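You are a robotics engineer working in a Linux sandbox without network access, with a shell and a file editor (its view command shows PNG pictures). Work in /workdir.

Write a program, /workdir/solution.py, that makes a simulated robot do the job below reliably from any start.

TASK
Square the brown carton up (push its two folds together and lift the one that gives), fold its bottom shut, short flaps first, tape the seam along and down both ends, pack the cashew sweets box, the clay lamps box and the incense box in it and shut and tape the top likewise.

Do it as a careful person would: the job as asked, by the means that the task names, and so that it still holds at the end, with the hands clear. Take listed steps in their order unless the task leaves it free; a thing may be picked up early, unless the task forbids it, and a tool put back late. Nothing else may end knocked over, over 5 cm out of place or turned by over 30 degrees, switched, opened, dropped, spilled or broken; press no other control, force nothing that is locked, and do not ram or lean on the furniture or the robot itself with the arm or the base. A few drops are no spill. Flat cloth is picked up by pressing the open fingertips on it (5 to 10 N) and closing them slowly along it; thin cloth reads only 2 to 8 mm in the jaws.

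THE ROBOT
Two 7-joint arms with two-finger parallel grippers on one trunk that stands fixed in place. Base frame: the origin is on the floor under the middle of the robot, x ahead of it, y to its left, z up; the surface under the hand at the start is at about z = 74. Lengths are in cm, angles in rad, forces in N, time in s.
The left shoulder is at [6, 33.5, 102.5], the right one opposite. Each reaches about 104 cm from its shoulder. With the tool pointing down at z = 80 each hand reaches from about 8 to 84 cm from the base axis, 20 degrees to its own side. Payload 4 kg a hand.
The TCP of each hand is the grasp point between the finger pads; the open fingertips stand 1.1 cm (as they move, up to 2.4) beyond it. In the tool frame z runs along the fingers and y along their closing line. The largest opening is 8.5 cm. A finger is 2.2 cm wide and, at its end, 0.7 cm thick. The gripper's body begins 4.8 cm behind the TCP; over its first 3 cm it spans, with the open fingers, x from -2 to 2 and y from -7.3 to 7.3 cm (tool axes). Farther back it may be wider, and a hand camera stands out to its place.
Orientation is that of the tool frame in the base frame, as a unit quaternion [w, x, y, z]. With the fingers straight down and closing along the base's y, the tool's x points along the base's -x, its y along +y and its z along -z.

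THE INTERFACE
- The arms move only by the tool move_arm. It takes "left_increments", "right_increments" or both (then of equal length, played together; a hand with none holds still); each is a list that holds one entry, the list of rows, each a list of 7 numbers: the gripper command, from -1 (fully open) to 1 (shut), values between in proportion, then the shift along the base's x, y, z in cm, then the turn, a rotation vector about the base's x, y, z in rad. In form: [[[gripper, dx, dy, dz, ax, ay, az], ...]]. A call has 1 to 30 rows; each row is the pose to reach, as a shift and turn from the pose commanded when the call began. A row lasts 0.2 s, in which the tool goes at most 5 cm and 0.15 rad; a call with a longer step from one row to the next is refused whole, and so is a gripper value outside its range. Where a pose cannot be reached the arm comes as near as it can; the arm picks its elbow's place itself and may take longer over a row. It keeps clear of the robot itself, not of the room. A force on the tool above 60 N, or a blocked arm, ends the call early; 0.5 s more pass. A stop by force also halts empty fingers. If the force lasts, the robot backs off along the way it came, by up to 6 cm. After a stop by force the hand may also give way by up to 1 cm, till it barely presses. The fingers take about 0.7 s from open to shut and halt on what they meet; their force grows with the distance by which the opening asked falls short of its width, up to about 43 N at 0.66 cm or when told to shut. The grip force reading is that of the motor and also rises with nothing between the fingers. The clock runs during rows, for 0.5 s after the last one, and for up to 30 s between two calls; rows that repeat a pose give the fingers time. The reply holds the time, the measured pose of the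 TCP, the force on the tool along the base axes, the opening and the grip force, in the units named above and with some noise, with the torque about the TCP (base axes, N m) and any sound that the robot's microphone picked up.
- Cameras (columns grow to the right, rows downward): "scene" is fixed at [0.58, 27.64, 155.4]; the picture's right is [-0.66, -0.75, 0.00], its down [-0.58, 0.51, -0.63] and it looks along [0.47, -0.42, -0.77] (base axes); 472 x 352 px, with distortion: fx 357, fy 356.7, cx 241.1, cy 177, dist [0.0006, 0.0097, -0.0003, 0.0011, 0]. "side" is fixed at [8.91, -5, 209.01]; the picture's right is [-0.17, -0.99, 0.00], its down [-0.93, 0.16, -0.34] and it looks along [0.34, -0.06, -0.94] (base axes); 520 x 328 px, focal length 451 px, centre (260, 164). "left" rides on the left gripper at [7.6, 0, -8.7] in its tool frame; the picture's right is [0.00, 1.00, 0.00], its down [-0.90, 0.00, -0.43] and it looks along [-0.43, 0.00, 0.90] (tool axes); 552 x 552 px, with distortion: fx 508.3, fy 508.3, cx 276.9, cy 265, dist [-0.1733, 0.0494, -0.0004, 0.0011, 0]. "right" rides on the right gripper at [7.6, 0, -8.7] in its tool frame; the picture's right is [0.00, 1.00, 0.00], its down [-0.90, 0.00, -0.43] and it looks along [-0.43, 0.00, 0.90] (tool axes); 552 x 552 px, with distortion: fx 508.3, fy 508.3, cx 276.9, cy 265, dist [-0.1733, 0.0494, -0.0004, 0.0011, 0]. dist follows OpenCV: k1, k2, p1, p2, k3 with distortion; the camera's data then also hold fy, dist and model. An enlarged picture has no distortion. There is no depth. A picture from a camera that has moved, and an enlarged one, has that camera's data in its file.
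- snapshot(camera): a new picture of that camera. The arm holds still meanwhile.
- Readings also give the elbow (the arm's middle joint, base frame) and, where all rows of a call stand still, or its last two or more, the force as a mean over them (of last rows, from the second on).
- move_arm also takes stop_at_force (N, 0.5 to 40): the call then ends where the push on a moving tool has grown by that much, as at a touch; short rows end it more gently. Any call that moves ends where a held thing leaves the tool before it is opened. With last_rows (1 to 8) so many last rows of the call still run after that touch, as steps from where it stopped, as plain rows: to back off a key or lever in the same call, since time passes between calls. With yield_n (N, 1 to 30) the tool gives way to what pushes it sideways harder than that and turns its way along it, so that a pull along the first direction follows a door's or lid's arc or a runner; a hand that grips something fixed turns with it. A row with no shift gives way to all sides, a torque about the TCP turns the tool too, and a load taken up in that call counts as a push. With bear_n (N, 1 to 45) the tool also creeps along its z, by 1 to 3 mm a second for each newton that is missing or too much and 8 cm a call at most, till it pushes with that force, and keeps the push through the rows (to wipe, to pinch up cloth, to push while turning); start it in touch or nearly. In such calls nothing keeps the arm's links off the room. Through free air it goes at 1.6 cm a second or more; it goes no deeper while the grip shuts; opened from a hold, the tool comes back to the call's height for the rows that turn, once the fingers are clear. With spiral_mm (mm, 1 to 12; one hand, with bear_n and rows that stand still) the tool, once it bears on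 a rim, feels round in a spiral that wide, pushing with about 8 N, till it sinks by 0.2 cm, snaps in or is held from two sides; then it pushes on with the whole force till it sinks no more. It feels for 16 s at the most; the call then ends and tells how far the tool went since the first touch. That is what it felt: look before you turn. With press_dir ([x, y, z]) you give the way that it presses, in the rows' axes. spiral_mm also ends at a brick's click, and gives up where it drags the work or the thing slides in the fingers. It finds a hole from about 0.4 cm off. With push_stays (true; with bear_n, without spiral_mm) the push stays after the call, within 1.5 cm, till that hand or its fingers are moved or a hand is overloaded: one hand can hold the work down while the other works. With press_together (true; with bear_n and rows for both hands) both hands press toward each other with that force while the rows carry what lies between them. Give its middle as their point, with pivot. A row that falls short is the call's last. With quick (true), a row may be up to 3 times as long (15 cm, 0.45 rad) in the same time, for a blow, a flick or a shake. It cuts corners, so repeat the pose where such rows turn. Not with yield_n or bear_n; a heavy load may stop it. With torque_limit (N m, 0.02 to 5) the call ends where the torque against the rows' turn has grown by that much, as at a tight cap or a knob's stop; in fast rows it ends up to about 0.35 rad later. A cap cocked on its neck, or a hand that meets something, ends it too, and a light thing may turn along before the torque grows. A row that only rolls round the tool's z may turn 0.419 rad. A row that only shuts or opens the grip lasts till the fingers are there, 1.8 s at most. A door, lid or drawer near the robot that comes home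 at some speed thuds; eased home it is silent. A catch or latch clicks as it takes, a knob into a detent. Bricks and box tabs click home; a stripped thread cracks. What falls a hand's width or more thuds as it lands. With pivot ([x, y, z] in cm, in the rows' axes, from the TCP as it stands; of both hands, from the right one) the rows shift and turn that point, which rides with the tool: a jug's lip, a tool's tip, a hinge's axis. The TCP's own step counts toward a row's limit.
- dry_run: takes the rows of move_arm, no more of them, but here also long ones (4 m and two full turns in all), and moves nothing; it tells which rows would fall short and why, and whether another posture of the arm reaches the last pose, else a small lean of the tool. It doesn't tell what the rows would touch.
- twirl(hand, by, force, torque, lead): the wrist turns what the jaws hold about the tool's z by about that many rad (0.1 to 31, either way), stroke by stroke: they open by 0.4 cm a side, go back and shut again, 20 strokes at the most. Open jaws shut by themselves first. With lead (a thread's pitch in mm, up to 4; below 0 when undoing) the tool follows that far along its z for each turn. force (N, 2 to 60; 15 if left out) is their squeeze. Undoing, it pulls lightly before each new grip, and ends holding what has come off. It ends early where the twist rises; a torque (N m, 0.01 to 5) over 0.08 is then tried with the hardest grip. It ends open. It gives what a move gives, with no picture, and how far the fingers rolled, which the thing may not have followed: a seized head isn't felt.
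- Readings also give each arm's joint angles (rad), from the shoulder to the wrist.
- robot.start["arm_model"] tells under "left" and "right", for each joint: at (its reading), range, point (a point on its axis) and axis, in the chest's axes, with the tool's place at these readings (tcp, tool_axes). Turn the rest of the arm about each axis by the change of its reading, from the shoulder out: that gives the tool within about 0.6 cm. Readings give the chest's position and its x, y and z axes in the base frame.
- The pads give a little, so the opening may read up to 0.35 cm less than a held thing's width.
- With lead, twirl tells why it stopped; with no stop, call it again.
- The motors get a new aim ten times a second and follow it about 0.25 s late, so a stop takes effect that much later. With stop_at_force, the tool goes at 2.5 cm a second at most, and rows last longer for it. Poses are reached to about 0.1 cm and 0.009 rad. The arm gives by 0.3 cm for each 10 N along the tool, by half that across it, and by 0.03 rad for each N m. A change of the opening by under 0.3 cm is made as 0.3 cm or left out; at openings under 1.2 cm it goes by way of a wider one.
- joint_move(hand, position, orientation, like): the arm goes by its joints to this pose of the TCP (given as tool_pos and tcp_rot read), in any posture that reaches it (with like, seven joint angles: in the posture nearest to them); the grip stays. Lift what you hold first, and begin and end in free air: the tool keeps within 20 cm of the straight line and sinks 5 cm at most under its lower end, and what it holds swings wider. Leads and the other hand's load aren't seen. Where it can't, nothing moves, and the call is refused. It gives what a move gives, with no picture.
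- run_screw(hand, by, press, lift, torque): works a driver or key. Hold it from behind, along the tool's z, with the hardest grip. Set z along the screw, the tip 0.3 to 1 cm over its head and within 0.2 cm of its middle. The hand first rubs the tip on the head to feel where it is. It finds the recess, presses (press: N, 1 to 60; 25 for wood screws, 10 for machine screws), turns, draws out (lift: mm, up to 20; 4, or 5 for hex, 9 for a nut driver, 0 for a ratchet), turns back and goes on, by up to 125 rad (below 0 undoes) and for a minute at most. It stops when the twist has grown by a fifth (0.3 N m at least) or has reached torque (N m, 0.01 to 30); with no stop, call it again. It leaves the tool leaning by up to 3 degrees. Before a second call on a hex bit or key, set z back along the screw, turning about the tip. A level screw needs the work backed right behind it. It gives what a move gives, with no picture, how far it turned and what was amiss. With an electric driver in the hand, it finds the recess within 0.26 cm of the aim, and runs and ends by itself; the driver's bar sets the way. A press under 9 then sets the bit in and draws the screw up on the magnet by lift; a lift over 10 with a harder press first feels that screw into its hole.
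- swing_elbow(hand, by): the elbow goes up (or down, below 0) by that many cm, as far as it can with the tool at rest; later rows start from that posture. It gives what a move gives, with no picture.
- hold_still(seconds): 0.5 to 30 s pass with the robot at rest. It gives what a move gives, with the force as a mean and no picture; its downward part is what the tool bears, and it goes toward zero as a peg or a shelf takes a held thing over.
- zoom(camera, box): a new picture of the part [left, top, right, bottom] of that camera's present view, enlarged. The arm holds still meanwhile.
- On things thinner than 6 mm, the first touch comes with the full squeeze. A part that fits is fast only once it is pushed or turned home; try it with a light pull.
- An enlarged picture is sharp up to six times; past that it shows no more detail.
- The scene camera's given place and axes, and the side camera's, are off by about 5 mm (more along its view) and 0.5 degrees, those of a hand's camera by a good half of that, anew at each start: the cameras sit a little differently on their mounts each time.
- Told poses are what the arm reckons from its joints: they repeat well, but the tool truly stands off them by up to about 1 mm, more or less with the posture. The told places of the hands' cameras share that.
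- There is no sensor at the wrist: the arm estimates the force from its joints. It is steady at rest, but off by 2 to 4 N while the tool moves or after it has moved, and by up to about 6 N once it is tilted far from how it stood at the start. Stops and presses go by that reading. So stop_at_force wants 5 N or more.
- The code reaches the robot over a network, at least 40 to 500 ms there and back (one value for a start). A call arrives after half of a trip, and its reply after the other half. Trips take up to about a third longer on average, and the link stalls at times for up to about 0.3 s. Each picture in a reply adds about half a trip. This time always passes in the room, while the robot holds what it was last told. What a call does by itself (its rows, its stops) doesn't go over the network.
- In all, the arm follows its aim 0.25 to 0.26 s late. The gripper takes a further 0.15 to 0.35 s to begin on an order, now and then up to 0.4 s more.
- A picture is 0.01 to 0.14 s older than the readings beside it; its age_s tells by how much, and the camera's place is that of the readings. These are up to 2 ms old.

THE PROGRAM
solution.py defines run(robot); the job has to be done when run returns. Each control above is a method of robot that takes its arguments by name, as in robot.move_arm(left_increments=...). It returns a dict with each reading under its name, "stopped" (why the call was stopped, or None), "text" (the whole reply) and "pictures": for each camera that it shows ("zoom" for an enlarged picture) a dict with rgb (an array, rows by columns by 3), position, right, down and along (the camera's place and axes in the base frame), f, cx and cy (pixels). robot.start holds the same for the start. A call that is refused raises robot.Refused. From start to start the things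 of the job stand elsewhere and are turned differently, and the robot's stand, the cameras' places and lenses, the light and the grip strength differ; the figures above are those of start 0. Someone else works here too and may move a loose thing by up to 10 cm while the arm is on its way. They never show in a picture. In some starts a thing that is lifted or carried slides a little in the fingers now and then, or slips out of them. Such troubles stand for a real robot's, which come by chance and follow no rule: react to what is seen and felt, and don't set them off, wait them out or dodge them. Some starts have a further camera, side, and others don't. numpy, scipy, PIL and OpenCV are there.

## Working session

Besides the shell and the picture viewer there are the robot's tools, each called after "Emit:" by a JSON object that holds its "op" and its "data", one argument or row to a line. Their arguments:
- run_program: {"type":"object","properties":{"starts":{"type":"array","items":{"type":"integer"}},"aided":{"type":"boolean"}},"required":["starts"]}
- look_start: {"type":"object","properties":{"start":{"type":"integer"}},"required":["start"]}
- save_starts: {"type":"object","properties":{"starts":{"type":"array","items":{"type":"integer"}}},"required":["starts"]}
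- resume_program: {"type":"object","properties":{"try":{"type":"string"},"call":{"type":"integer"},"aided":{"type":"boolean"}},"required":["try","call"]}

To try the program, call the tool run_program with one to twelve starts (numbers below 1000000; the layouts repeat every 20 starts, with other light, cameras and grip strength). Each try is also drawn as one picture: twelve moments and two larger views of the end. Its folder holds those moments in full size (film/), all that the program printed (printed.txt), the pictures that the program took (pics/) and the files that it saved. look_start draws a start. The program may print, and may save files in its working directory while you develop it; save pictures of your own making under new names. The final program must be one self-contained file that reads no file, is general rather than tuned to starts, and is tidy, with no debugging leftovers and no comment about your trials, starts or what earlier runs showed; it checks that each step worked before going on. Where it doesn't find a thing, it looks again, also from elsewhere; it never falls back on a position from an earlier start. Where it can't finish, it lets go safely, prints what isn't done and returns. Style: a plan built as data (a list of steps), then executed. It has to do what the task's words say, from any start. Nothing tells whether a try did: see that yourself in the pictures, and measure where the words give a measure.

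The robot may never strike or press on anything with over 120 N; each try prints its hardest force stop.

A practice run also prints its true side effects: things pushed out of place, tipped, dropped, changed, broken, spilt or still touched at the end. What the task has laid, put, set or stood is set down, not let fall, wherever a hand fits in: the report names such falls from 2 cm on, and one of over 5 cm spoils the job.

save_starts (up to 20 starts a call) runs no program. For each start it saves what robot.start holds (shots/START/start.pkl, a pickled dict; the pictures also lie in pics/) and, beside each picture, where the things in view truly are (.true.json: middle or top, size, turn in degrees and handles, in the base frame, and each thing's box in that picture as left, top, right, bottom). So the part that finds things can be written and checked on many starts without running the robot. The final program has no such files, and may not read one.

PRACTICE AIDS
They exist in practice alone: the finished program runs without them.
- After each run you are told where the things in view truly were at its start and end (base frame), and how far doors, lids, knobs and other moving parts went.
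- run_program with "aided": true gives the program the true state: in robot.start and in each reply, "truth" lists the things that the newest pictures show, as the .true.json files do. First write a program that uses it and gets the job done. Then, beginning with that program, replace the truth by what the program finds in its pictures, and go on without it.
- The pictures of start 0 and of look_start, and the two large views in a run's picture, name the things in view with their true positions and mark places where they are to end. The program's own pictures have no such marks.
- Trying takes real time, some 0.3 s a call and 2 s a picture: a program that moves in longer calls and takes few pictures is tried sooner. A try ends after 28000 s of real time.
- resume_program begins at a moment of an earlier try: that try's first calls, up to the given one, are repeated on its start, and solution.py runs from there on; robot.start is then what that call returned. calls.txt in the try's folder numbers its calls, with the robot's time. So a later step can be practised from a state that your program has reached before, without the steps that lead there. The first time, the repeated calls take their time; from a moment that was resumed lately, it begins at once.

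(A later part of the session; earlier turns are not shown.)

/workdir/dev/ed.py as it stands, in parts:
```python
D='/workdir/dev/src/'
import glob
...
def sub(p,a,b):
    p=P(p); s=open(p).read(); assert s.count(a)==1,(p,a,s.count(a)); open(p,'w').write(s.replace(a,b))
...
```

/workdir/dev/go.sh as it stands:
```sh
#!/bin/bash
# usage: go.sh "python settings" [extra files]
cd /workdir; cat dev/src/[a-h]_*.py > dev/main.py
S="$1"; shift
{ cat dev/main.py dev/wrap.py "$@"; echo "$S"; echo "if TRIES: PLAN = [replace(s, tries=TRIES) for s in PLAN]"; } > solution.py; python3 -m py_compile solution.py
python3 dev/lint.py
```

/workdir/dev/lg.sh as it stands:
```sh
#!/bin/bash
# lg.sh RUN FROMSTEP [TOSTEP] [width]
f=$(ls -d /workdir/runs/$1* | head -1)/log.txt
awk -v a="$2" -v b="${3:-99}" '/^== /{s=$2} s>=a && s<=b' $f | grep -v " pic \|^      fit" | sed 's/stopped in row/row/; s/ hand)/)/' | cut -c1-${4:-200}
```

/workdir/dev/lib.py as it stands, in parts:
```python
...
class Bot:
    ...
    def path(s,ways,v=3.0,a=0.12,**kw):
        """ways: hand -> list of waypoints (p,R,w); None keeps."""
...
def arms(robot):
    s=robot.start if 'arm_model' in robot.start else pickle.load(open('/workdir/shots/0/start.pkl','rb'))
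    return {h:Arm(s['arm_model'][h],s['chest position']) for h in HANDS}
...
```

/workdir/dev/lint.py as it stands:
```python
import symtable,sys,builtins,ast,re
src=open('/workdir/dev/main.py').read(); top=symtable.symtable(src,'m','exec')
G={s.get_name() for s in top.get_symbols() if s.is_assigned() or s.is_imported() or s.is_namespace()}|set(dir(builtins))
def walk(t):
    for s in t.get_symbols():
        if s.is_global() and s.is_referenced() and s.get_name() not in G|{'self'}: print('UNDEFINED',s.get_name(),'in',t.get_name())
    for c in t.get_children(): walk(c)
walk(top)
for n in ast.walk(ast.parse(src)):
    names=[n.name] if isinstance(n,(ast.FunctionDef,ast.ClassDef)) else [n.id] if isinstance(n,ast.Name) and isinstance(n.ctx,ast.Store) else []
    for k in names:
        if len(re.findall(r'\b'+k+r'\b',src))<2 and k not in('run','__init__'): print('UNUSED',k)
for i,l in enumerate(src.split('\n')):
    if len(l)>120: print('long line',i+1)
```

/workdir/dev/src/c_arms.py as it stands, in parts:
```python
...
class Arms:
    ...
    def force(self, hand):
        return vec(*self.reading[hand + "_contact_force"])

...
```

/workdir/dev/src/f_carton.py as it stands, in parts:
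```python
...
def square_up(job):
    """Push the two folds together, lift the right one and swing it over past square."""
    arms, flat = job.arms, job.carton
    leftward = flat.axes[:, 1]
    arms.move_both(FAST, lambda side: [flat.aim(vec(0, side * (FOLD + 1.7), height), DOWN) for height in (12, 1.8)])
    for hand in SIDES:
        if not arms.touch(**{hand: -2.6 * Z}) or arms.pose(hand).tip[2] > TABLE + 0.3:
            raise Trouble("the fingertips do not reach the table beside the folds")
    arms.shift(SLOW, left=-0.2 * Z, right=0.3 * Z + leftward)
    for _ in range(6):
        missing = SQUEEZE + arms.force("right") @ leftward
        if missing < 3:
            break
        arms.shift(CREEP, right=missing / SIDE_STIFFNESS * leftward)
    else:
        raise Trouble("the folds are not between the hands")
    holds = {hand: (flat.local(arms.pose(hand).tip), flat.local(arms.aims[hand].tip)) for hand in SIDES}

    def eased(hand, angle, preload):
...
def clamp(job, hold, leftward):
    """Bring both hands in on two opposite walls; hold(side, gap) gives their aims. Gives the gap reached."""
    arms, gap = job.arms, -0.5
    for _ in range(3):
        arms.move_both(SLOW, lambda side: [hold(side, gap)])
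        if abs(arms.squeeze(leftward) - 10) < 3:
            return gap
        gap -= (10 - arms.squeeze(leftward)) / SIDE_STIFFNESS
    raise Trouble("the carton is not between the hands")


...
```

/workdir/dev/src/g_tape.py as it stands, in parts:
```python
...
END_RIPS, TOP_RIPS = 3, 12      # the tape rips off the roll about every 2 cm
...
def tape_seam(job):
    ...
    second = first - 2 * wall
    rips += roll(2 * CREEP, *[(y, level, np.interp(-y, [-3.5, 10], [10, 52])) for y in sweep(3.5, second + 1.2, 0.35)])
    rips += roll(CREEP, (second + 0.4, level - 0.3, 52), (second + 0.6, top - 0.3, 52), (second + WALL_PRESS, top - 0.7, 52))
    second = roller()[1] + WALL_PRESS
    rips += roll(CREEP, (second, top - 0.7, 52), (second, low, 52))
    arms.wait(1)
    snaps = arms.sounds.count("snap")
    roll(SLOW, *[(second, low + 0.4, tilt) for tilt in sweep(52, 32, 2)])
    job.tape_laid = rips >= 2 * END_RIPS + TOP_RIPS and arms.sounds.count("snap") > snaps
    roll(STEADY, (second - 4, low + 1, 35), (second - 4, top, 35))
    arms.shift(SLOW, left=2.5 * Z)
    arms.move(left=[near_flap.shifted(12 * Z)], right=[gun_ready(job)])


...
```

```bash
cd /workdir; dev/lg.sh 034_start8 5; ls runs/034_start8 runs/034_start8/pics
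```

```text
== 5 fold the bottom flaps, short ones first
85 168s fold_flaps:1008 L(50.0,0.8,99.3)F(1,1,-2)w8.5 R(51.4,-26.9,99.8)F(1,-1,-0)w0.0 | lw=90.4 C(42.9,-10.1,87.6)-90,90
87 173s fold_flaps:1011 L(50.0,-9.3,94.4)F(-0,6,6)w8.5 R(51.5,-18.4,94.3)F(0,-1,3)w0.0 | lbf=85.1 lw=92.1 rbf=99.2 C(42.9,-11.4,87.6)-89,90
89 174s fold_flaps:1013 L(50.0,-9.4,94.2)F(-1,4,16)w8.5 | btf=1.2 fbf=1.4 lbf=87 lw=92.1 rbf=99.2 C(42.9,-11.4,87.6)-89,90
91 178s fold_flaps:1014 L(50.0,-9.4,94.2)F(-1,5,16)w8.5 R(60.1,-21.6,98.7)F(-0,-0,-0)w4.0 | btf=1.2 fbf=1.5 lbf=87.5 lw=92 rbf=82.3 C(42.9,-11.4,87.6)-89,90
93 180s elbow:480 L(50.0,-9.4,94.2)F(-1,5,16)w8.5 R(60.1,-21.6,98.7)F(1,-0,-0)w4.0 | btf=1.2 fbf=1.5 lbf=87.5 lw=92 rbf=82.3 C(42.9,-11.4,87.6)-89,90 e(36,-47,128)
94 182s fold_flaps:1015 L(50.0,-9.4,94.2)F(-2,5,16)w8.5 R(60.2,-21.6,98.7)F(3,-1,-1)w0.4 | bbf=2.5 fbf=1.6 lbf=87.6 lw=92 rbf=82.4 C(42.9,-11.4,87.6)-89,90
96 186s fold_flaps:1016 R(54.4,-21.7,95.0)F(1,-1,5)w0.4 | bbf=67.5 ftf=3.9 lbf=95.8 lw=92.1 rbf=88.9 C(42.3,-11.4,87.6)-89,90 ?rq(-0.7,1.0,-0.4,1.9,-1.3,1.2,0.8)e(32,-56,127)
98 188s fold_flaps:1017 L(48.4,-9.4,99.0)F(0,1,-0)w8.5 | bbf=67.6 ftf=3.8 lbf=89.2 lw=92.1 rbf=87.6 C(42.3,-11.4,87.6)-89,90 ?rq(-0.7,1.0,-0.4,1.9,-1.3,1.2,0.8)e(32,-56,127)
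100 192s fold_flaps:1018 L(40.1,-10.0,101.2)F(0,3,2)w0.0 | bbf=67.6 ftf=3.4 lbf=89.2 lw=92.1 rbf=87.6 C(42.4,-11.4,87.6)-90,90 ?rq(-0.7,1.0,-0.4,1.9,-1.3,1.2,0.8)e(32,-56,127)
102 197s fold_flaps:1019 L(49.3,-10.2,96.0)F(-3,1,6)w0.0 R(54.6,-21.9,94.9)F(5,-2,4)w0.4 | bbf=68.4 fbf=86 ftf=2 lbf=89.3 lw=92.1 rbf=89.6 C(43.1,-10.9,87.6)-93,90 ?rq(-0.7,1.0,-0.4,1.9,-1.3,1.2,0.8)e
104 198s press_down:975 L(49.4,-10.2,95.5)F(-3,2,8)w0.0 R(54.6,-21.9,94.9)F(5,-2,4)w0.4 | bbf=68.3 fbf=90 ftf=2.1 lbf=89.8 lw=92.1 rbf=89.8 C(43.0,-10.9,87.6)-93,90 ?rq(-0.7,1.0,-0.4,1.9,-1.3,1.2,0.8)
106 199s press_down:980 L(49.4,-10.2,95.5)F(-4,3,11)w0.0 R(54.6,-21.9,94.9)F(5,-2,4)w0.4 | bbf=68.3 fbf=90.1 ftf=2.1 lbf=89.8 lw=92.1 rbf=89.8 C(43.0,-10.9,87.6)-93,90 ?rq(-0.7,1.0,-0.4,1.9,-1.3,1.2,0
108 203s fold_flaps:1021 L(49.6,-10.2,95.5)F(-1,2,10)w0.0 R(55.5,-27.3,99.2)F(-0,-0,0)w2.0 | bbf=39.2 btf=1.7 fbf=90.2 lbf=89.9 lw=92.1 rbf=89.9 C(43.2,-10.9,87.6)-93,90 ?rq(-0.7,0.8,-0.3,1.7,-1.1,1.4
110 206s fold_flaps:1022 L(49.6,-10.2,95.5)F(-1,1,10)w0.0 R(59.9,-20.8,101.0)F(-1,-1,-1)w0.0 | bbf=39.2 btf=1.8 fbf=90.3 lbf=90 lw=92.1 rbf=90 C(43.2,-10.9,87.6)-93,90
112 209s fold_flaps:1023 L(49.5,-10.2,95.5)F(-3,2,10)w0.0 R(53.7,-20.8,95.5)F(4,0,7)w0.0 | bbf=90.3 fbf=90.3 ftf=1.7 lbf=90 lw=92.1 rbf=90 C(43.1,-10.9,87.6)-93,90
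114 214s wait:428 L(49.5,-10.2,95.5)F(-3,2,10)w0.0 R(53.7,-20.8,95.5)F(4,0,6)w0.0 | bbf=90.3 fbf=90.3 ftf=1.7 lbf=90 lw=92.1 rbf=90 C(43.1,-10.9,87.6)-93,90
115 217s fold_flaps:1025 L(45.3,-7.0,105.8)F(0,0,-0)w0.0 R(57.8,-23.9,105.8)F(0,0,-0)w0.0 | bbf=51.1 fbf=51.4 ftf=1.6 lbf=87.4 lw=89.9 rbf=87.4 C(43.0,-10.6,87.6)-92,90
117 221s views_from:570 L(50.9,5.7,118.3)F(-0,-0,-1)w8.5 R(50.7,-25.7,118.2)F(2,0,-1)w8.5 | bbf=51.1 fbf=51.4 ftf=1.6 lbf=87.4 lw=89.9 rbf=87.4 C(43.0,-10.6,87.6)-92,90
   seen see_carton (51.6,-10.7,-2.3) skew -0.4 folds (88,87,51,52)
   done 5 at call 120
== 6 turn the bottom seam to the tape gun
121 225s swivel:1043 L(39.7,-9.1,90.3)F(1,-0,0)w6.0 R(63.8,-12.4,90.3)F(-0,0,-1)w6.0 | bbf=51.1 fbf=51.4 ftf=1.6 lbf=87.4 lw=89.9 rbf=87.4 C(43.0,-10.6,87.6)-92,90
122 226s clamp:936 L(41.5,-9.1,90.3)F(-12,4,6)w6.1 R(62.0,-12.8,90.3)F(12,-3,-1)w6.0 | bbf=49.4 fbf=50.4 lbf=87.3 lw=90 rbf=87.4 C(43.1,-10.5,87.6)-95,90
123 230s swivel:1045 L(45.4,-12.4,91.0)F(-2,8,1)w6.0 R(53.8,-31.7,91.2)F(1,-6,-1)w6.0 | bbf=48.9 fbf=50.4 lbf=87.4 lw=90.2 rbf=87.5 C(45.1,-14.6,88.3)-150,88
124 231s elbow:480 L(45.4,-12.4,91.1)F(-1,8,2)w6.0 | bbf=48.9 fbf=50.4 lbf=87.5 lw=90.2 rbf=87.6 C(45.1,-14.6,88.3)-150,88 e(33,20,132)
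125 233s swivel:1046 L(44.1,-10.6,90.3)F(-1,1,1)w6.0 R(55.0,-33.5,90.2)F(0,1,-1)w6.0 | bbf=48.9 fbf=49.8 lbf=87.2 lw=90 rbf=87.3 C(45.1,-14.6,87.6)-150,90
126 235s swivel:1047 L(43.8,-10.2,104.3)F(2,0,0)w6.0 R(55.3,-33.9,104.2)F(0,0,0)w6.0 | bbf=48.9 fbf=49.8 lbf=87.2 lw=90 rbf=87.3 C(45.1,-14.6,87.6)-150,90
127 238s views_from:570 L(48.8,-6.4,118.4)F(-0,-2,0)w8.5 R(48.6,-37.7,118.3)F(1,-0,0)w8.5 | bbf=48.9 fbf=49.8 lbf=87.2 lw=90 rbf=87.3 C(45.1,-14.6,87.6)-150,90
   seen see_carton (49.4,-21.9,-59.8) skew 0.4 folds (82,82,48,50)
   done 6 at call 129
== 7 take the tape gun for the bottom
130 241s views_from:570 R(53.1,-63.1,98.8)F(1,-1,-2)w8.5 | bbf=48.9 fbf=49.8 lbf=87.2 lw=90 rbf=87.3 C(45.1,-14.6,87.6)-150,90
   seen find_gun True (59.0,-60.5,10.4) err(0.09,0.12,0.4)
132 243s take_gun:1110 R(54.5,-63.7,81.7)F(1,0,1)w5.5 | bbf=48.9 fbf=49.8 lbf=87.2 lw=90 rbf=87.3 C(45.1,-14.6,87.6)-150,90 ?rq(-1.4,1.0,-0.7,1.9,-0.8,0.2,2.0)e(12,-67,127)
133 246s take_gun:1111 R(54.4,-63.7,77.2)F(1,-0,2)w5.5 | bbf=48.9 fbf=49.8 lbf=87.2 lw=90 rbf=87.3 C(45.1,-14.6,87.6)-150,90 ?rq(-1.4,1.1,-0.8,1.9,-0.8,0.1,2.1)e(11,-70,122)
134 249s elbow:480 R(54.5,-63.6,77.2)F(1,0,1)w5.5 | bbf=48.9 fbf=49.8 lbf=87.2 lw=90 rbf=87.3 C(45.1,-14.6,87.6)-150,90 e(23,-62,128) ?rq(-1.0,0.9,-0.2,1.9,-1.6,0.6,2.6)e(23,-62,128)
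135 250s take_gun:1113 R(54.4,-63.6,77.2)F(2,0,1)w2.2 | bbf=48.9 fbf=49.8 lbf=87.2 lw=90 rbf=87.3 C(45.1,-14.6,87.6)-150,90 ?rq(-1.0,0.9,-0.2,1.9,-1.6,0.6,2.6)e(23,-62,128)
136 252s take_gun:1118 R(54.4,-63.7,79.2)F(2,-1,-4)w2.2 | bbf=48.9 fbf=49.8 lbf=87.2 lw=90 rbf=87.3 C(45.1,-14.6,87.6)-150,90 ?rq(-1.0,0.9,-0.2,1.9,-1.5,0.6,2.5)e(22,-60,130)
137 256s take_gun:1119 R(44.7,-49.5,107.2)F(-0,-0,-4)w2.2 | bbf=48.9 fbf=49.8 lbf=87.2 lw=90 rbf=87.3 C(45.1,-14.6,87.6)-150,90 ?rq(-0.7,0.7,0.1,1.1,-0.6,2.1,-0.2)e(27,-51,134)
   done 7 at call 138
== 8 tape the bottom seam
   seen see_carton (49.3,-22.0,-59.7) skew 0.9 folds (88,89,49,50)
140 259s tape_seam:1163 L(44.6,-24.0,100.2)F(0,1,1)w8.5 | bbf=48.9 fbf=49.8 lbf=87.2 lw=90 rbf=87.3 C(45.1,-14.6,87.6)-150,90 ?rq(-0.7,0.7,0.1,1.1,-0.6,2.1,-0.2)e(27,-51,134)
142 262s press_down:975 L(44.8,-24.1,94.7)F(1,0,11)w8.6 | bbf=85.4 fbf=85.7 lbf=89.5 lw=89.9 rbf=89.5 C(45.1,-14.5,87.6)-150,90 ?rq(-0.7,0.7,0.1,1.1,-0.6,2.1,-0.2)e(27,-51,134)
144 264s press_down:980 L(44.8,-24.1,94.4)F(1,0,15)w8.7 | bbf=88.8 fbf=90 lbf=89.7 lw=89.9 rbf=89.7 C(45.1,-14.5,87.6)-150,90 ?rq(-0.7,0.7,0.1,1.1,-0.6,2.1,-0.2)e(27,-51,134)
146 265s press_down:980 L(44.9,-24.0,94.2)F(1,2,20)w8.7 | bbf=90.3 btf=1.3 fbf=90.3 lbf=90 lw=89.9 rbf=90 C(45.2,-14.7,87.6)-150,90 ?rq(-0.7,0.7,0.1,1.1,-0.6,2.1,-0.2)e(27,-51,134)
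148 267s press_down:980 L(45.0,-24.1,94.2)F(2,2,23)w8.7 | bbf=90.3 btf=2 fbf=90.3 ftf=-1.7 lbf=90 lw=89.9 rbf=90 C(45.2,-14.8,87.6)-150,90 ?rq(-0.7,0.7,0.1,1.1,-0.6,2.1,-0.2)e(27,-51,134)
150 269s back_off:1253 L(42.8,-23.7,99.6)F(1,1,-1)w8.5 R(45.3,-52.6,109.8)F(-0,0,-5)w2.2 | bbf=51.6 fbf=52.1 ftf=1.9 lbf=87.6 lw=89.8 rbf=87.5 C(43.8,-13.9,87.6)-155,90 ?rq(-1.1,0.9,-1.0,0.8,-0.0,2.1,
152 271s back_off:1253 L(42.6,-24.3,106.0)F(0,-0,0)w8.5 R(45.2,-51.9,109.7)F(-0,1,-4)w2.2 | bbf=51.6 fbf=52.1 ftf=1.9 lbf=87.6 lw=89.8 rbf=87.5 C(43.8,-13.9,87.6)-155,90 ?rq(-1.1,0.9,-1.0,0.9,-0.0,2.0
154 274s views_from:570 L(48.5,-6.9,118.2)F(-0,1,1)w8.5 | bbf=51.6 fbf=52.1 ftf=1.9 lbf=87.6 lw=89.8 rbf=87.5 C(43.8,-13.9,87.6)-155,90 ?rq(-1.1,0.9,-1.0,0.9,-0.0,2.0,-0.7)e(20,-63,128)
   seen see_carton (47.3,-21.8,-64.9) skew 1.0 folds (90,84,111,90)
runs/034_start8:
calls.txt
film
film.png
fit_120_c.jpg
fit_129_c.jpg
fit_131_tg.jpg
fit_138_tg.jpg
fit_139_c.jpg
fit_156_c.jpg
log.txt
moves.pkl
pics
printed.txt
solution.py
state_120.pkl
state_129.pkl
state_138.pkl

runs/034_start8/pics:
108_right.json
108_right.png
111_scene.json
111_scene.png
113_scene.json
113_scene.png
115_scene.json
115_scene.png
117_scene.json
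117_scene.png
120_scene.json
120_scene.png
122_scene.json
122_scene.png
124_scene.json
124_scene.png
126_scene.json
126_scene.png
128_scene.json
128_scene.png
130_scene.json
130_scene.png
132_scene.json
132_scene.png
134_scene.json
134_scene.png
136_scene.json
136_scene.png
138_scene.json
138_scene.png
141_scene.json
141_scene.png
143_scene.json
143_scene.png
144_left.json
144_left.png
145_right.json
145_right.png
154_left.json
154_left.png
155_right.json
155_right.png
157_right.json
157_right.png
165_right.json
165_right.png
166_left.json
166_left.png
169_scene.json
169_scene.png
171_scene.json
171_scene.png
173_scene.json
173_scene.png
175_scene.json
175_scene.png
177_scene.json
177_scene.png
179_scene.json
179_scene.png
181_scene.json
181_scene.png
183_scene.json
183_scene.png
184_left.json
184_left.png
185_scene.json
185_scene.png
```

```bash
cd /workdir; cat dev/ed.py; python3 - <<'E'
import sys; sys.path.insert(0,'/workdir/dev')
from ed import *
sub('f','''    for _ in range(3):
        missing = force - arms.force("left")[2]''','''    for _ in range(6):
        missing = force - arms.force("left")[2]''')
E
tail -25 runs/034_start8/calls.txt | head -12; dev/go.sh "RESUME=('034_start8',138); LAST=12; FILM=(8,); TRIES=1"
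```

```text
D='/workdir/dev/src/'
import glob
def P(p): return glob.glob(D+p+'_*.py')[0] if len(p)==1 else p
def sub(p,a,b):
    p=P(p); s=open(p).read(); assert s.count(a)==1,(p,a,s.count(a)); open(p,'w').write(s.replace(a,b))
def between(p,a,b,new):
    p=P(p); s=open(p).read(); i=s.index(a); j=s.index(b,i) if b else len(s); open(p,'w').write(s[:i]+new+s[j:])
133 245.7 s move_arm
134 248.7 s swing_elbow
135 250.2 s move_arm
136 251.6 s move_arm
137 256.4 s move_arm
138 256.6 s snapshot
139 257.0 s snapshot
140 259.4 s move_arm
141 259.6 s snapshot
142 262.1 s move_arm
143 262.3 s snapshot
144 263.7 s move_arm
long line 173
long line 717
long line 762
long line 1182
```

Emit:
{"op": "resume_program", "data": {
  "try": "034_start8",
  "call": 138,
  "aided": true
}}

```text
start 8: the program ran to its end; ended at 341 s after 57 calls; force stops 0; side effects: gift tape gun is still touched; picture: runs/035_start8/film.png
truly, at the start (base frame, cm): brown carton middle [57.7, -19.6, 74.2], turned -78.0 degrees; cashew sweets box middle [45.3, 2.2, 75.7], turned -39.0 degrees; brown carton inside top [53.3, -20.6, 82.8], turned -78.0 degrees; clay lamps box middle [48.7, 17.5, 75.9], turned 151.0 degrees; incense box middle [67.1, 9.6, 75.2], turned -179.0 degrees; brown carton back bottom flap middle [52.2, -38.3, 75.2], turned to 0.0 degrees (shut 90.0, open 0.0); brown carton back wall middle [61.3, -36.2, 75.2], turned to 178.0 degrees (shut 90.0, open 0.0); brown carton right bottom flap middle [53.3, -41.6, 74.5], turned to -0.0 degrees (shut 90.0, open 0.0); brown carton right wall middle [62.1, -39.7, 74.5], turned to 2.0 degrees (shut 90.0, open 0.0); brown carton front bottom flap middle [48.5, -21.7, 74.2], turned to 0.0 degrees (shut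 90.0, open 0.0); brown carton left bottom flap middle [48.1, -18.2, 74.9], turned to 0.0 degrees (shut 90.0, open 0.0); brown carton left wall middle [56.9, -16.2, 74.9], turned to 2.0 degrees (shut 90.0, open 0.0); brown carton back top flap middle [70.5, -34.2, 75.2], turned to 0.0 degrees (shut 90.0, open 0.0); brown carton right top flap middle [70.9, -37.7, 74.5], turned to -0.0 degrees (shut 90.0, open 0.0); brown carton front top flap middle [66.8, -17.6, 74.2], turned to 0.0 degrees (shut 90.0, open 0.0); brown carton left top flap middle [65.7, -14.3, 74.9], turned to 0.0 degrees (shut 90.0, open 0.0)
truly, at the end (base frame, cm): brown carton middle [45.2, -14.8, 87.6], turned -147.0 degrees; cashew sweets box middle [47.4, 32.5, 75.7], turned 0.0 degrees; brown carton inside top [49.9, -22.1, 92.1], turned -147.0 degrees; clay lamps box middle [49.1, 22.0, 75.9], turned -180.0 degrees; incense box middle [68.4, 20.5, 75.2], turned 180.0 degrees; red tape gun middle [47.4, -47.3, 102.9], turned 30.0 degrees; brown carton right bottom flap middle [43.3, -26.4, 92.3], turned to 89.9 degrees (shut 90.0, open 0.0); brown carton front bottom flap middle [47.6, -18.5, 92.7], turned to 90.2 degrees (shut 90.0, open 0.0); brown carton back bottom flap middle [52.3, -25.8, 92.7], turned to 90.2 degrees (shut 90.0, open 0.0); brown carton right wall middle [39.7, -28.7, 87.6], turned to 90.1 degrees (shut 90.0, open 0.0); brown carton left bottom flap middle [56.6, -17.9, 92.3], turned to 89.9 degrees (shut 90.0, open 0.0); brown carton back wall middle [54.7, -29.4, 87.6], turned to 89.9 degrees (shut 90.0, open 0.0); brown carton left wall middle [60.2, -15.6, 87.6], turned to 90.1 degrees (shut 90.0, open 0.0); brown carton right top flap middle [39.7, -28.7, 78.7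], turned to -0.0 degrees (shut 90.0, open 0.0); brown carton back top flap middle [54.6, -29.4, 78.3], turned to 0.5 degrees (shut 90.0, open 0.0); brown carton front top flap middle [45.2, -14.8, 78.3], turned to -0.0 degrees (shut 90.0, open 0.0)
truly, parts that move: brown carton back bottom flap turns from 90 (shut) to 0 (open) degrees: 0 at the start, 0 to 90.3 on the way, 90.2 at the end; brown carton back wall turns from 90 (shut) to 0 (open) degrees: 178 at the start, 87.9 to 178 on the way, 89.9 at the end; brown carton right bottom flap turns from 90 (shut) to 0 (open) degrees: -0 at the start, -0 to 99.2 on the way, 89.9 at the end; brown carton right wall turns from 90 (shut) to 0 (open) degrees: 2 at the start, 2 to 92.1 on the way, 90.1 at the end; brown carton front bottom flap turns from 90 (shut) to 0 (open) degrees: 0 at the start, -0.4 to 90.3 on the way, 90.2 at the end; brown carton left bottom flap turns from 90 (shut) to 0 (open) degrees: 0 at the start, 0 to 95.8 on the way, 89.9 at the end; brown carton left wall turns from 90 (shut) to 0 (open) degrees: 2 at the start, 2 to 92.1 on the way, 90.1 at the end; brown carton back top flap turns from 90 (shut) to 0 (open) degrees: 0 at the start, 0 to 2.7 on the way, 0.5 at the end
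FAILED step 8 tape the bottom seam at call 195, 339.6 s
```

```bash
cd /workdir; dev/lg.sh 035_start8 8 99 330 | sed 's/lbf=[0-9.]* //; s/rbf=[0-9.]* //; s/lw=[0-9.]* //'; ls runs/035_start8/pics | grep png | tr '\n' ' '
```

```text
== 8 tape the bottom seam
   seen see_carton (49.3,-21.9,-59.7) skew 0.8 folds (88,88,49,50)
140 259s tape_seam:1163 L(44.6,-24.0,100.4)F(0,2,1)w8.5 | bbf=48.9 fbf=49.8 C(45.1,-14.6,87.6)-150,90 ?rq(-0.7,0.7,0.1,1.1,-0.6,2.1,-0.2)e(27,-51,134)
142 262s press_down:975 L(44.7,-24.1,94.7)F(1,0,11)w8.6 | bbf=85.4 fbf=85.7 C(45.1,-14.6,87.6)-150,90 ?rq(-0.7,0.7,0.1,1.1,-0.6,2.1,-0.2)e(27,-51,134)
144 264s press_down:980 L(44.8,-24.1,94.4)F(1,0,14)w8.7 | bbf=89 fbf=90 C(45.1,-14.6,87.6)-150,90 ?rq(-0.7,0.7,0.1,1.1,-0.6,2.1,-0.2)e(27,-51,134)
146 265s press_down:980 L(44.9,-24.1,94.2)F(1,3,19)w8.7 | bbf=90.3 btf=1.8 fbf=90.3 ftf=-1.3 C(45.2,-14.7,87.6)-150,90 ?rq(-0.7,0.7,0.1,1.1,-0.6,2.1,-0.2)e(27,-51,134)
148 267s press_down:980 L(44.9,-24.1,94.2)F(1,3,23)w8.7 | bbf=90.3 btf=1.9 fbf=90.3 ftf=-1.5 C(45.2,-14.8,87.6)-150,90 ?rq(-0.7,0.7,0.1,1.1,-0.6,2.1,-0.2)e(27,-51,134)
150 270s tape_seam:1166 L(45.0,-24.1,94.2)F(2,2,22)w8.7 R(63.4,-14.8,106.2)F(1,1,-5)w2.2 | bbf=90.3 btf=2.5 fbf=90.3 ftf=-2.1 C(45.2,-14.8,87.6)-150,90
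153 273s roll:1154 L(45.0,-24.1,94.2)F(1,2,22)w8.7 R(60.9,-16.4,106.4)F(5,3,-4)w2.2 | bbf=90.3 btf=2.5 fbf=90.3 ftf=-2.1 C(45.2,-14.8,87.6)-150,90
155 279s roll:1154 L(44.9,-24.2,94.2)F(1,1,22)w8.7 R(58.7,-17.6,113.6)F(3,1,8)w2.2 | bbf=90.3 btf=2.7 fbf=90.3 ftf=-2.3 C(45.2,-14.9,87.6)-150,90 ! heard: rip, rip, rip
157 285s roll:1154 L(44.9,-24.2,94.2)F(1,1,22)w8.7 R(52.6,-21.1,113.6)F(1,1,5)w2.2 | bbf=90.3 btf=2.7 fbf=90.3 ftf=-2.3 C(45.2,-14.9,87.6)-150,90 ! heard: rip, rip, rip, rip
159 288s tape_seam:1176 L(44.7,-23.9,94.9)F(0,0,0)w8.5 | bbf=90.3 fbf=90.3 C(45.1,-14.7,87.6)-150,90 ! row 4 (left): the held thing left the tool
161 289s tape_seam:1176 L(44.5,-24.4,94.8)F(0,1,1)w8.5 | bbf=90.3 fbf=90.3 C(45.1,-14.7,87.6)-150,90
163 292s tape_seam:1177 L(45.1,-14.6,96.4)F(-0,1,-1)w0.0 | bbf=90.3 fbf=90.3 C(45.1,-14.9,87.6)-149,90
165 293s press_down:975 L(45.0,-14.7,94.9)F(1,2,5)w0.0 | bbf=90.3 fbf=90.3 C(45.1,-14.9,87.6)-149,90
167 295s press_down:980 L(45.1,-14.9,94.9)F(-2,3,16)w0.0 | bbf=90.3 fbf=90.3 ftf=-2.8 C(45.3,-15.2,87.6)-149,90
169 297s press_down:980 L(45.2,-15.0,94.9)F(-2,3,21)w0.0 | bbf=90.2 fbf=90.2 ftf=-3.9 C(45.4,-15.3,87.6)-149,90
171 298s press_down:980 L(45.2,-15.0,94.9)F(-2,3,24)w0.0 | bbf=90.2 fbf=90.2 ftf=-4.1 C(45.4,-15.3,87.6)-149,90
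173 305s roll:1154 L(45.2,-15.1,94.8)F(-1,2,24)w0.0 R(43.4,-26.0,112.6)F(1,2,4)w2.2 | bbf=90.2 fbf=90.2 ftf=-4.7 C(45.4,-15.4,87.6)-149,90 ! heard: rip, rip
175 312s roll:1154 L(45.2,-15.1,94.8)F(-2,2,24)w0.0 R(34.7,-31.2,110.2)F(1,1,4)w2.2 | bbf=90.2 fbf=90.2 ftf=-4.7 C(45.4,-15.4,87.6)-149,90 ! heard: rip, rip, rip
177 318s roll:1154 L(45.2,-15.1,94.8)F(-1,2,24)w0.0 R(27.5,-35.3,108.1)F(-1,-2,1)w2.2 | bbf=90.2 fbf=90.2 ftf=-4.6 C(45.4,-15.4,87.6)-149,90 ! heard: rip, rip
179 321s roll:1154 L(45.4,-15.0,94.8)F(1,2,24)w0.0 R(27.4,-35.4,106.5)F(-7,-6,-2)w2.2 | bbf=90.2 fbf=90.2 ftf=-4.4 C(45.6,-15.3,87.6)-149,90 ! heard: rip
181 326s roll:1154 L(45.5,-14.9,94.8)F(1,4,25)w0.0 R(27.8,-35.2,101.1)F(-7,-5,-2)w2.2 | bbf=90.2 fbf=90.2 ftf=-3.8 C(45.7,-15.2,87.6)-148,90 ! heard: rip, rip
183 328s wait:428 L(45.5,-14.9,94.8)F(2,3,25)w0.0 R(27.8,-35.2,101.1)F(-6,-5,-3)w2.2 | bbf=90.2 fbf=90.2 ftf=-3.8 C(45.7,-15.2,87.6)-148,90
184 331s roll:1154 L(45.7,-14.8,94.8)F(4,4,24)w0.0 R(32.3,-32.5,105.5)F(-15,-10,7)w2.2 | bbf=90.2 fbf=90.2 ftf=-3.3 C(45.9,-15.1,87.6)-148,90 ! heard: snap
186 333s roll:1154 L(45.7,-14.8,94.8)F(3,4,24)w0.0 R(28.7,-34.6,110.4)F(-0,0,-5)w2.2 | bbf=90.2 fbf=90.2 ftf=-3.4 C(45.9,-15.1,87.6)-147,90
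188 335s tape_seam:1190 L(45.0,-14.6,95.4)F(0,0,-2)w0.0 | bbf=90.2 fbf=90.2 C(45.2,-14.8,87.6)-147,90
190 338s tape_seam:1191 L(45.0,-14.7,106.8)F(1,1,0)w0.0 R(44.7,-49.2,107.1)F(0,1,-5)w2.2 | bbf=90.2 fbf=90.2 C(45.2,-14.8,87.6)-147,90 ?rq(-0.7,0.7,0.1,1.1,-0.6,2.1,-0.2)e(27,-51,134)
192 340s views_from:570 L(48.5,-6.8,118.2)F(-0,2,-0)w8.5 | bbf=90.2 fbf=90.2 C(45.2,-14.8,87.6)-147,90 ?rq(-0.7,0.7,0.1,1.1,-0.6,2.1,-0.2)e(27,-51,134)
   seen see_carton (49.9,-22.0,-57.4) skew 0.4 folds (92,83,99,90)
171_right.png 172_left.png 175_scene.png 177_scene.png 179_scene.png 181_scene.png 183_scene.png 185_scene.png 186_right.png 188_scene.png 190_scene.png 192_scene.png 194_scene.png 196_scene.png 198_scene.png 200_scene.png 202_scene.png 204_scene.png 206_scene.png 208_scene.png 210_scene.png 212_scene.png 214_scene.png 216_scene.png 219_scene.png 221_scene.png 223_scene.png 225_scene.png 227_scene.png 228_left.png 229_scene.png 
```

```bash
cd /workdir; cat dev/mont.py; python3 dev/mont.py 035_start8 520 3 190_scene.png 210_scene.png 216_scene.png 221_scene.png 228_left.png 229_scene.png
```

```text
import sys,glob,os
from PIL import Image,ImageDraw
# usage: mont.py run [size] [cols] [pattern...]
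run=sys.argv[1]
run=sorted(glob.glob('/workdir/runs/*'))[-1] if run=='last' else glob.glob(f'/workdir/runs/{run}*')[0]
S=int(sys.argv[2]) if len(sys.argv)>2 else 480
C=int(sys.argv[3]) if len(sys.argv)>3 else 3
fs=[f for f in sorted(glob.glob(run+'/pics/*.png')) if '/000_' not in f]
if len(sys.argv)>4: fs=[f for p in sys.argv[4:] for f in sorted(glob.glob(run+'/'+p))]
ims=[Image.open(f) for f in fs]
H=max(int(i.height*S/i.width) for i in ims)
m=Image.new('RGB',(S*min(C,len(ims)),H*((len(ims)+C-1)//C)))
for k,(f,i) in enumerate(zip(fs,ims)):
    j=i.convert('RGB').resize((S,int(i.height*S/i.width)),Image.LANCZOS); ImageDraw.Draw(j).text((2,2),os.path.basename(f),fill=(255,255,0))
    m.paste(j,((k%C)*S,(k//C)*H))
m.save('/workdir/v/a.png'); print(run,len(ims),m.size)Traceback (most recent call last):
  File "/workdir/dev/mont.py", line 11, in <module>
    H=max(int(i.height*S/i.width) for i in ims)
ValueError: max() iterable argument is empty
```

View /workdir/v/a.png

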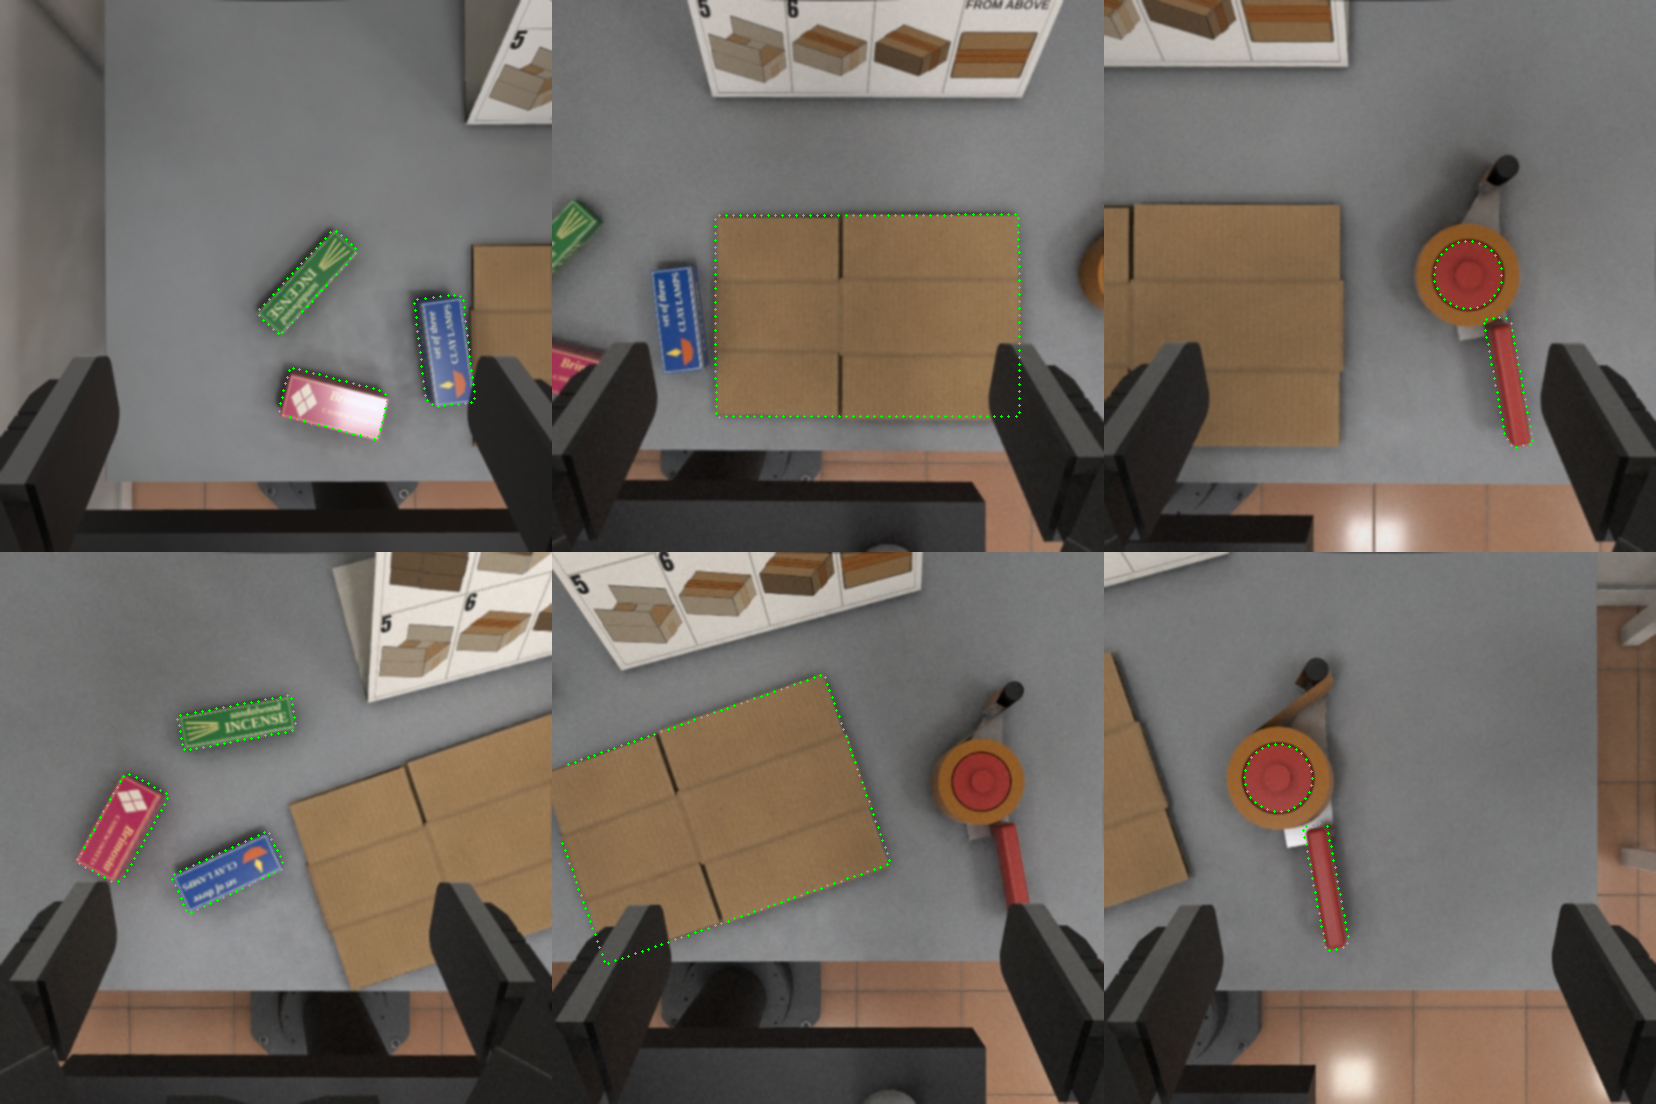

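```bash
cd /workdir; python3 dev/mont.py 035_start8 520 3 pics/{190_scene,210_scene,216_scene,221_scene,228_left,229_scene}.png
```

```text
/workdir/runs/035_start8 6 (1560, 1040)
```

View /workdir/v/a.png

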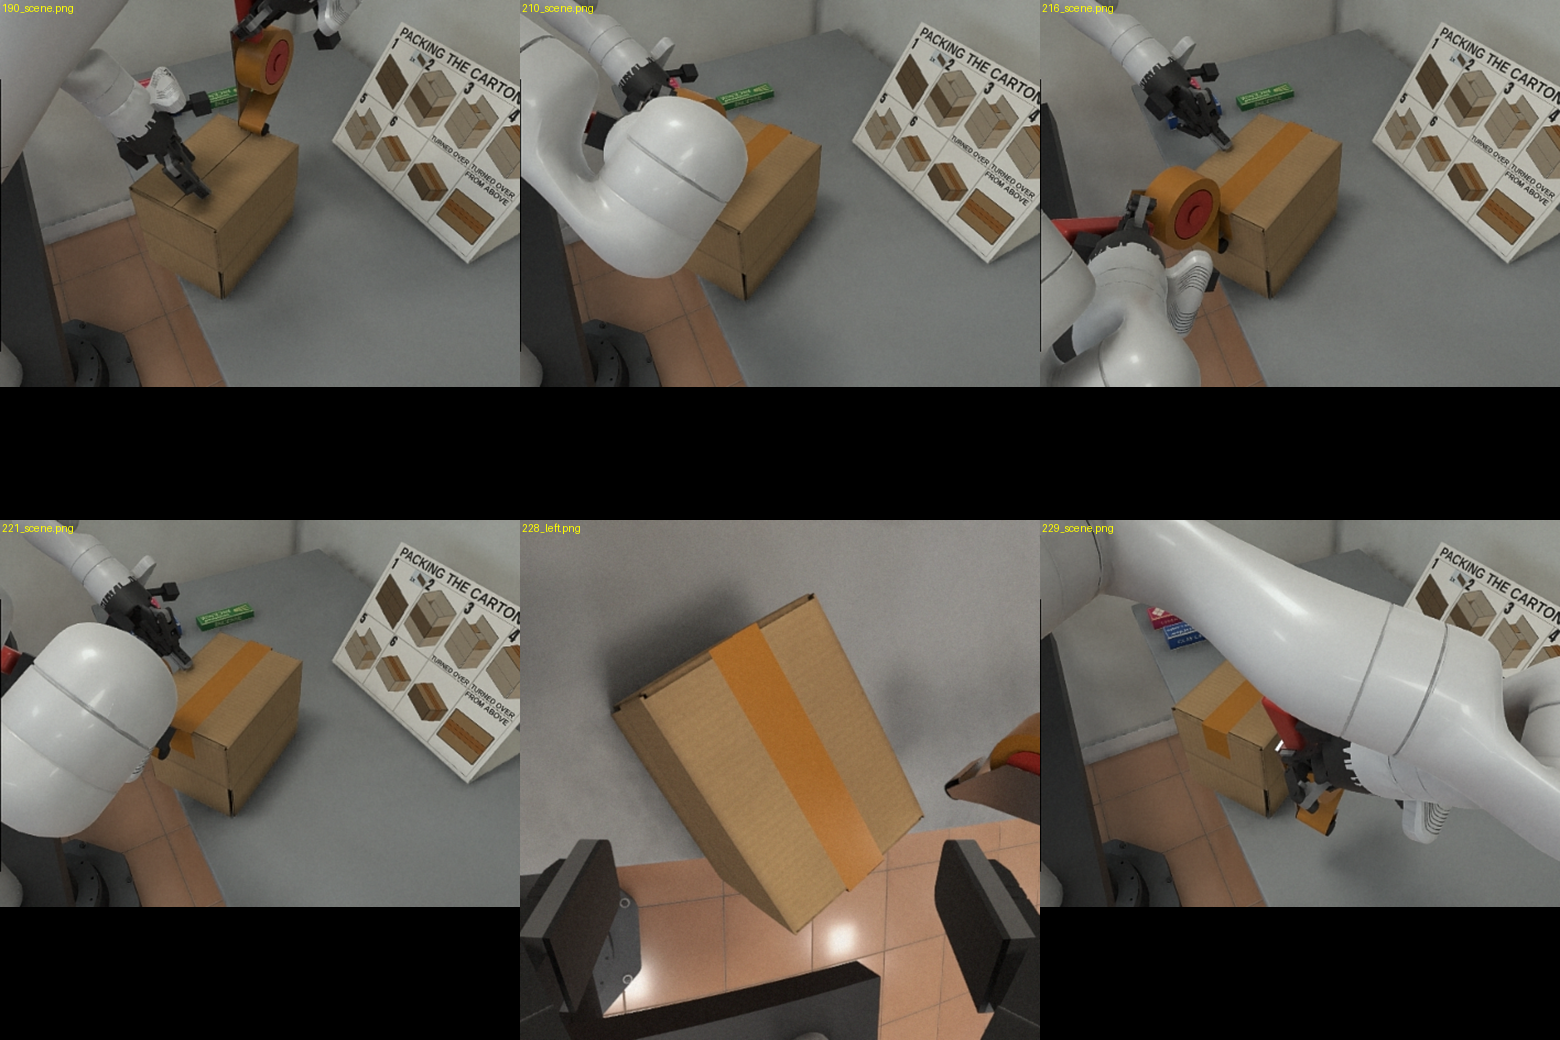

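```bash
cd /workdir; python3 - <<'E'
import sys; sys.path.insert(0,'/workdir/dev')
from ed import *
sub('g','''    job.tape_laid = rips >= 2 * END_RIPS + TOP_RIPS and arms.sounds.count("snap") > snaps''','''    job.tape_laid = arms.sounds.count("snap") > snaps''')
E
dev/go.sh "RESUME=('034_start8',138); LAST=16; FILM=(11,12,13,14,15,16); TRIES=1"
```

```text
UNUSED END_RIPS
UNUSED TOP_RIPS
long line 173
long line 717
long line 762
long line 1182
```

Emit:
{"op": "resume_program", "data": {
  "try": "034_start8",
  "call": 138,
  "aided": true
}}

```text
start 8: the program ran to its end; ended at 445 s after 104 calls; force stops 0; side effects: none; picture: runs/036_start8/film.png
truly, at the start (base frame, cm): brown carton middle [57.7, -19.6, 74.2], turned -78.0 degrees; cashew sweets box middle [45.3, 2.2, 75.7], turned -39.0 degrees; brown carton inside top [53.3, -20.6, 82.8], turned -78.0 degrees; clay lamps box middle [48.7, 17.5, 75.9], turned 151.0 degrees; incense box middle [67.1, 9.6, 75.2], turned -179.0 degrees; brown carton back bottom flap middle [52.2, -38.3, 75.2], turned to 0.0 degrees (shut 90.0, open 0.0); brown carton back wall middle [61.3, -36.2, 75.2], turned to 178.0 degrees (shut 90.0, open 0.0); brown carton right bottom flap middle [53.3, -41.6, 74.5], turned to -0.0 degrees (shut 90.0, open 0.0); brown carton right wall middle [62.1, -39.7, 74.5], turned to 2.0 degrees (shut 90.0, open 0.0); brown carton front bottom flap middle [48.5, -21.7, 74.2], turned to 0.0 degrees (shut 90.0, open 0.0); brown carton left bottom flap middle [48.1, -18.2, 74.9], turned to 0.0 degrees (shut 90.0, open 0.0); brown carton left wall middle [56.9, -16.2, 74.9], turned to 2.0 degrees (shut 90.0, open 0.0); brown carton back top flap middle [70.5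, -34.2, 75.2], turned to 0.0 degrees (shut 90.0, open 0.0); brown carton right top flap middle [70.9, -37.7, 74.5], turned to -0.0 degrees (shut 90.0, open 0.0); brown carton front top flap middle [66.8, -17.6, 74.2], turned to 0.0 degrees (shut 90.0, open 0.0); brown carton left top flap middle [65.7, -14.3, 74.9], turned to 0.0 degrees (shut 90.0, open 0.0)
truly, at the end (base frame, cm): brown carton middle [60.3, -10.0, 79.2], turned -90.0 degrees; cashew sweets box middle [47.4, 32.5, 75.7], turned 0.0 degrees; brown carton inside top [51.6, -10.0, 74.8], turned -90.0 degrees; clay lamps box middle [49.1, 22.0, 75.9], turned -180.0 degrees; incense box middle [68.4, 20.5, 75.2], turned 180.0 degrees; brown carton right top flap middle [51.6, -22.2, 88.2], turned to -0.0 degrees (shut 90.0, open 0.0); brown carton left top flap middle [51.6, 2.2, 88.2], turned to 0.0 degrees (shut 90.0, open 0.0); brown carton back top flap middle [42.9, -10.0, 88.6], turned to 0.1 degrees (shut 90.0, open 0.0); brown carton front top flap middle [60.2, -10.0, 88.6], turned to 1.0 degrees (shut 90.0, open 0.0); brown carton right wall middle [51.6, -22.2, 79.2], turned to 90.2 degrees (shut 90.0, open 0.0)
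truly, parts that move: brown carton back bottom flap turns from 90 (shut) to 0 (open) degrees: 0 at the start, 0 to 90.3 on the way, 90.1 at the end; brown carton back wall turns from 90 (shut) to 0 (open) degrees: 178 at the start, 89.8 to 178 on the way, 89.8 at the end; brown carton right bottom flap turns from 90 (shut) to 0 (open) degrees: -0 at the start, -0 to 90 on the way, 89.9 at the end; brown carton right wall turns from 90 (shut) to 0 (open) degrees: 2 at the start, 2 to 90.2 on the way, 90.2 at the end; brown carton front bottom flap turns from 90 (shut) to 0 (open) degrees: 0 at the start, 0 to 90.3 on the way, 90.1 at the end; brown carton left bottom flap turns from 90 (shut) to 0 (open) degrees: 0 at the start, 0 to 90 on the way, 89.9 at the end; brown carton left wall turns from 90 (shut) to 0 (open) degrees: 2 at the start, 2 to 90.2 on the way, 90.2 at the end; brown carton back top flap turns from 90 (shut) to 0 (open) degrees: 0 at the start, -0.5 to 3.4 on the way, 0.1 at the end
pack the cashew sweets box: the fingers met something above the cashew sweets box
FAILED step 13 pack the cashew sweets box at call 242, 444.1 s
```

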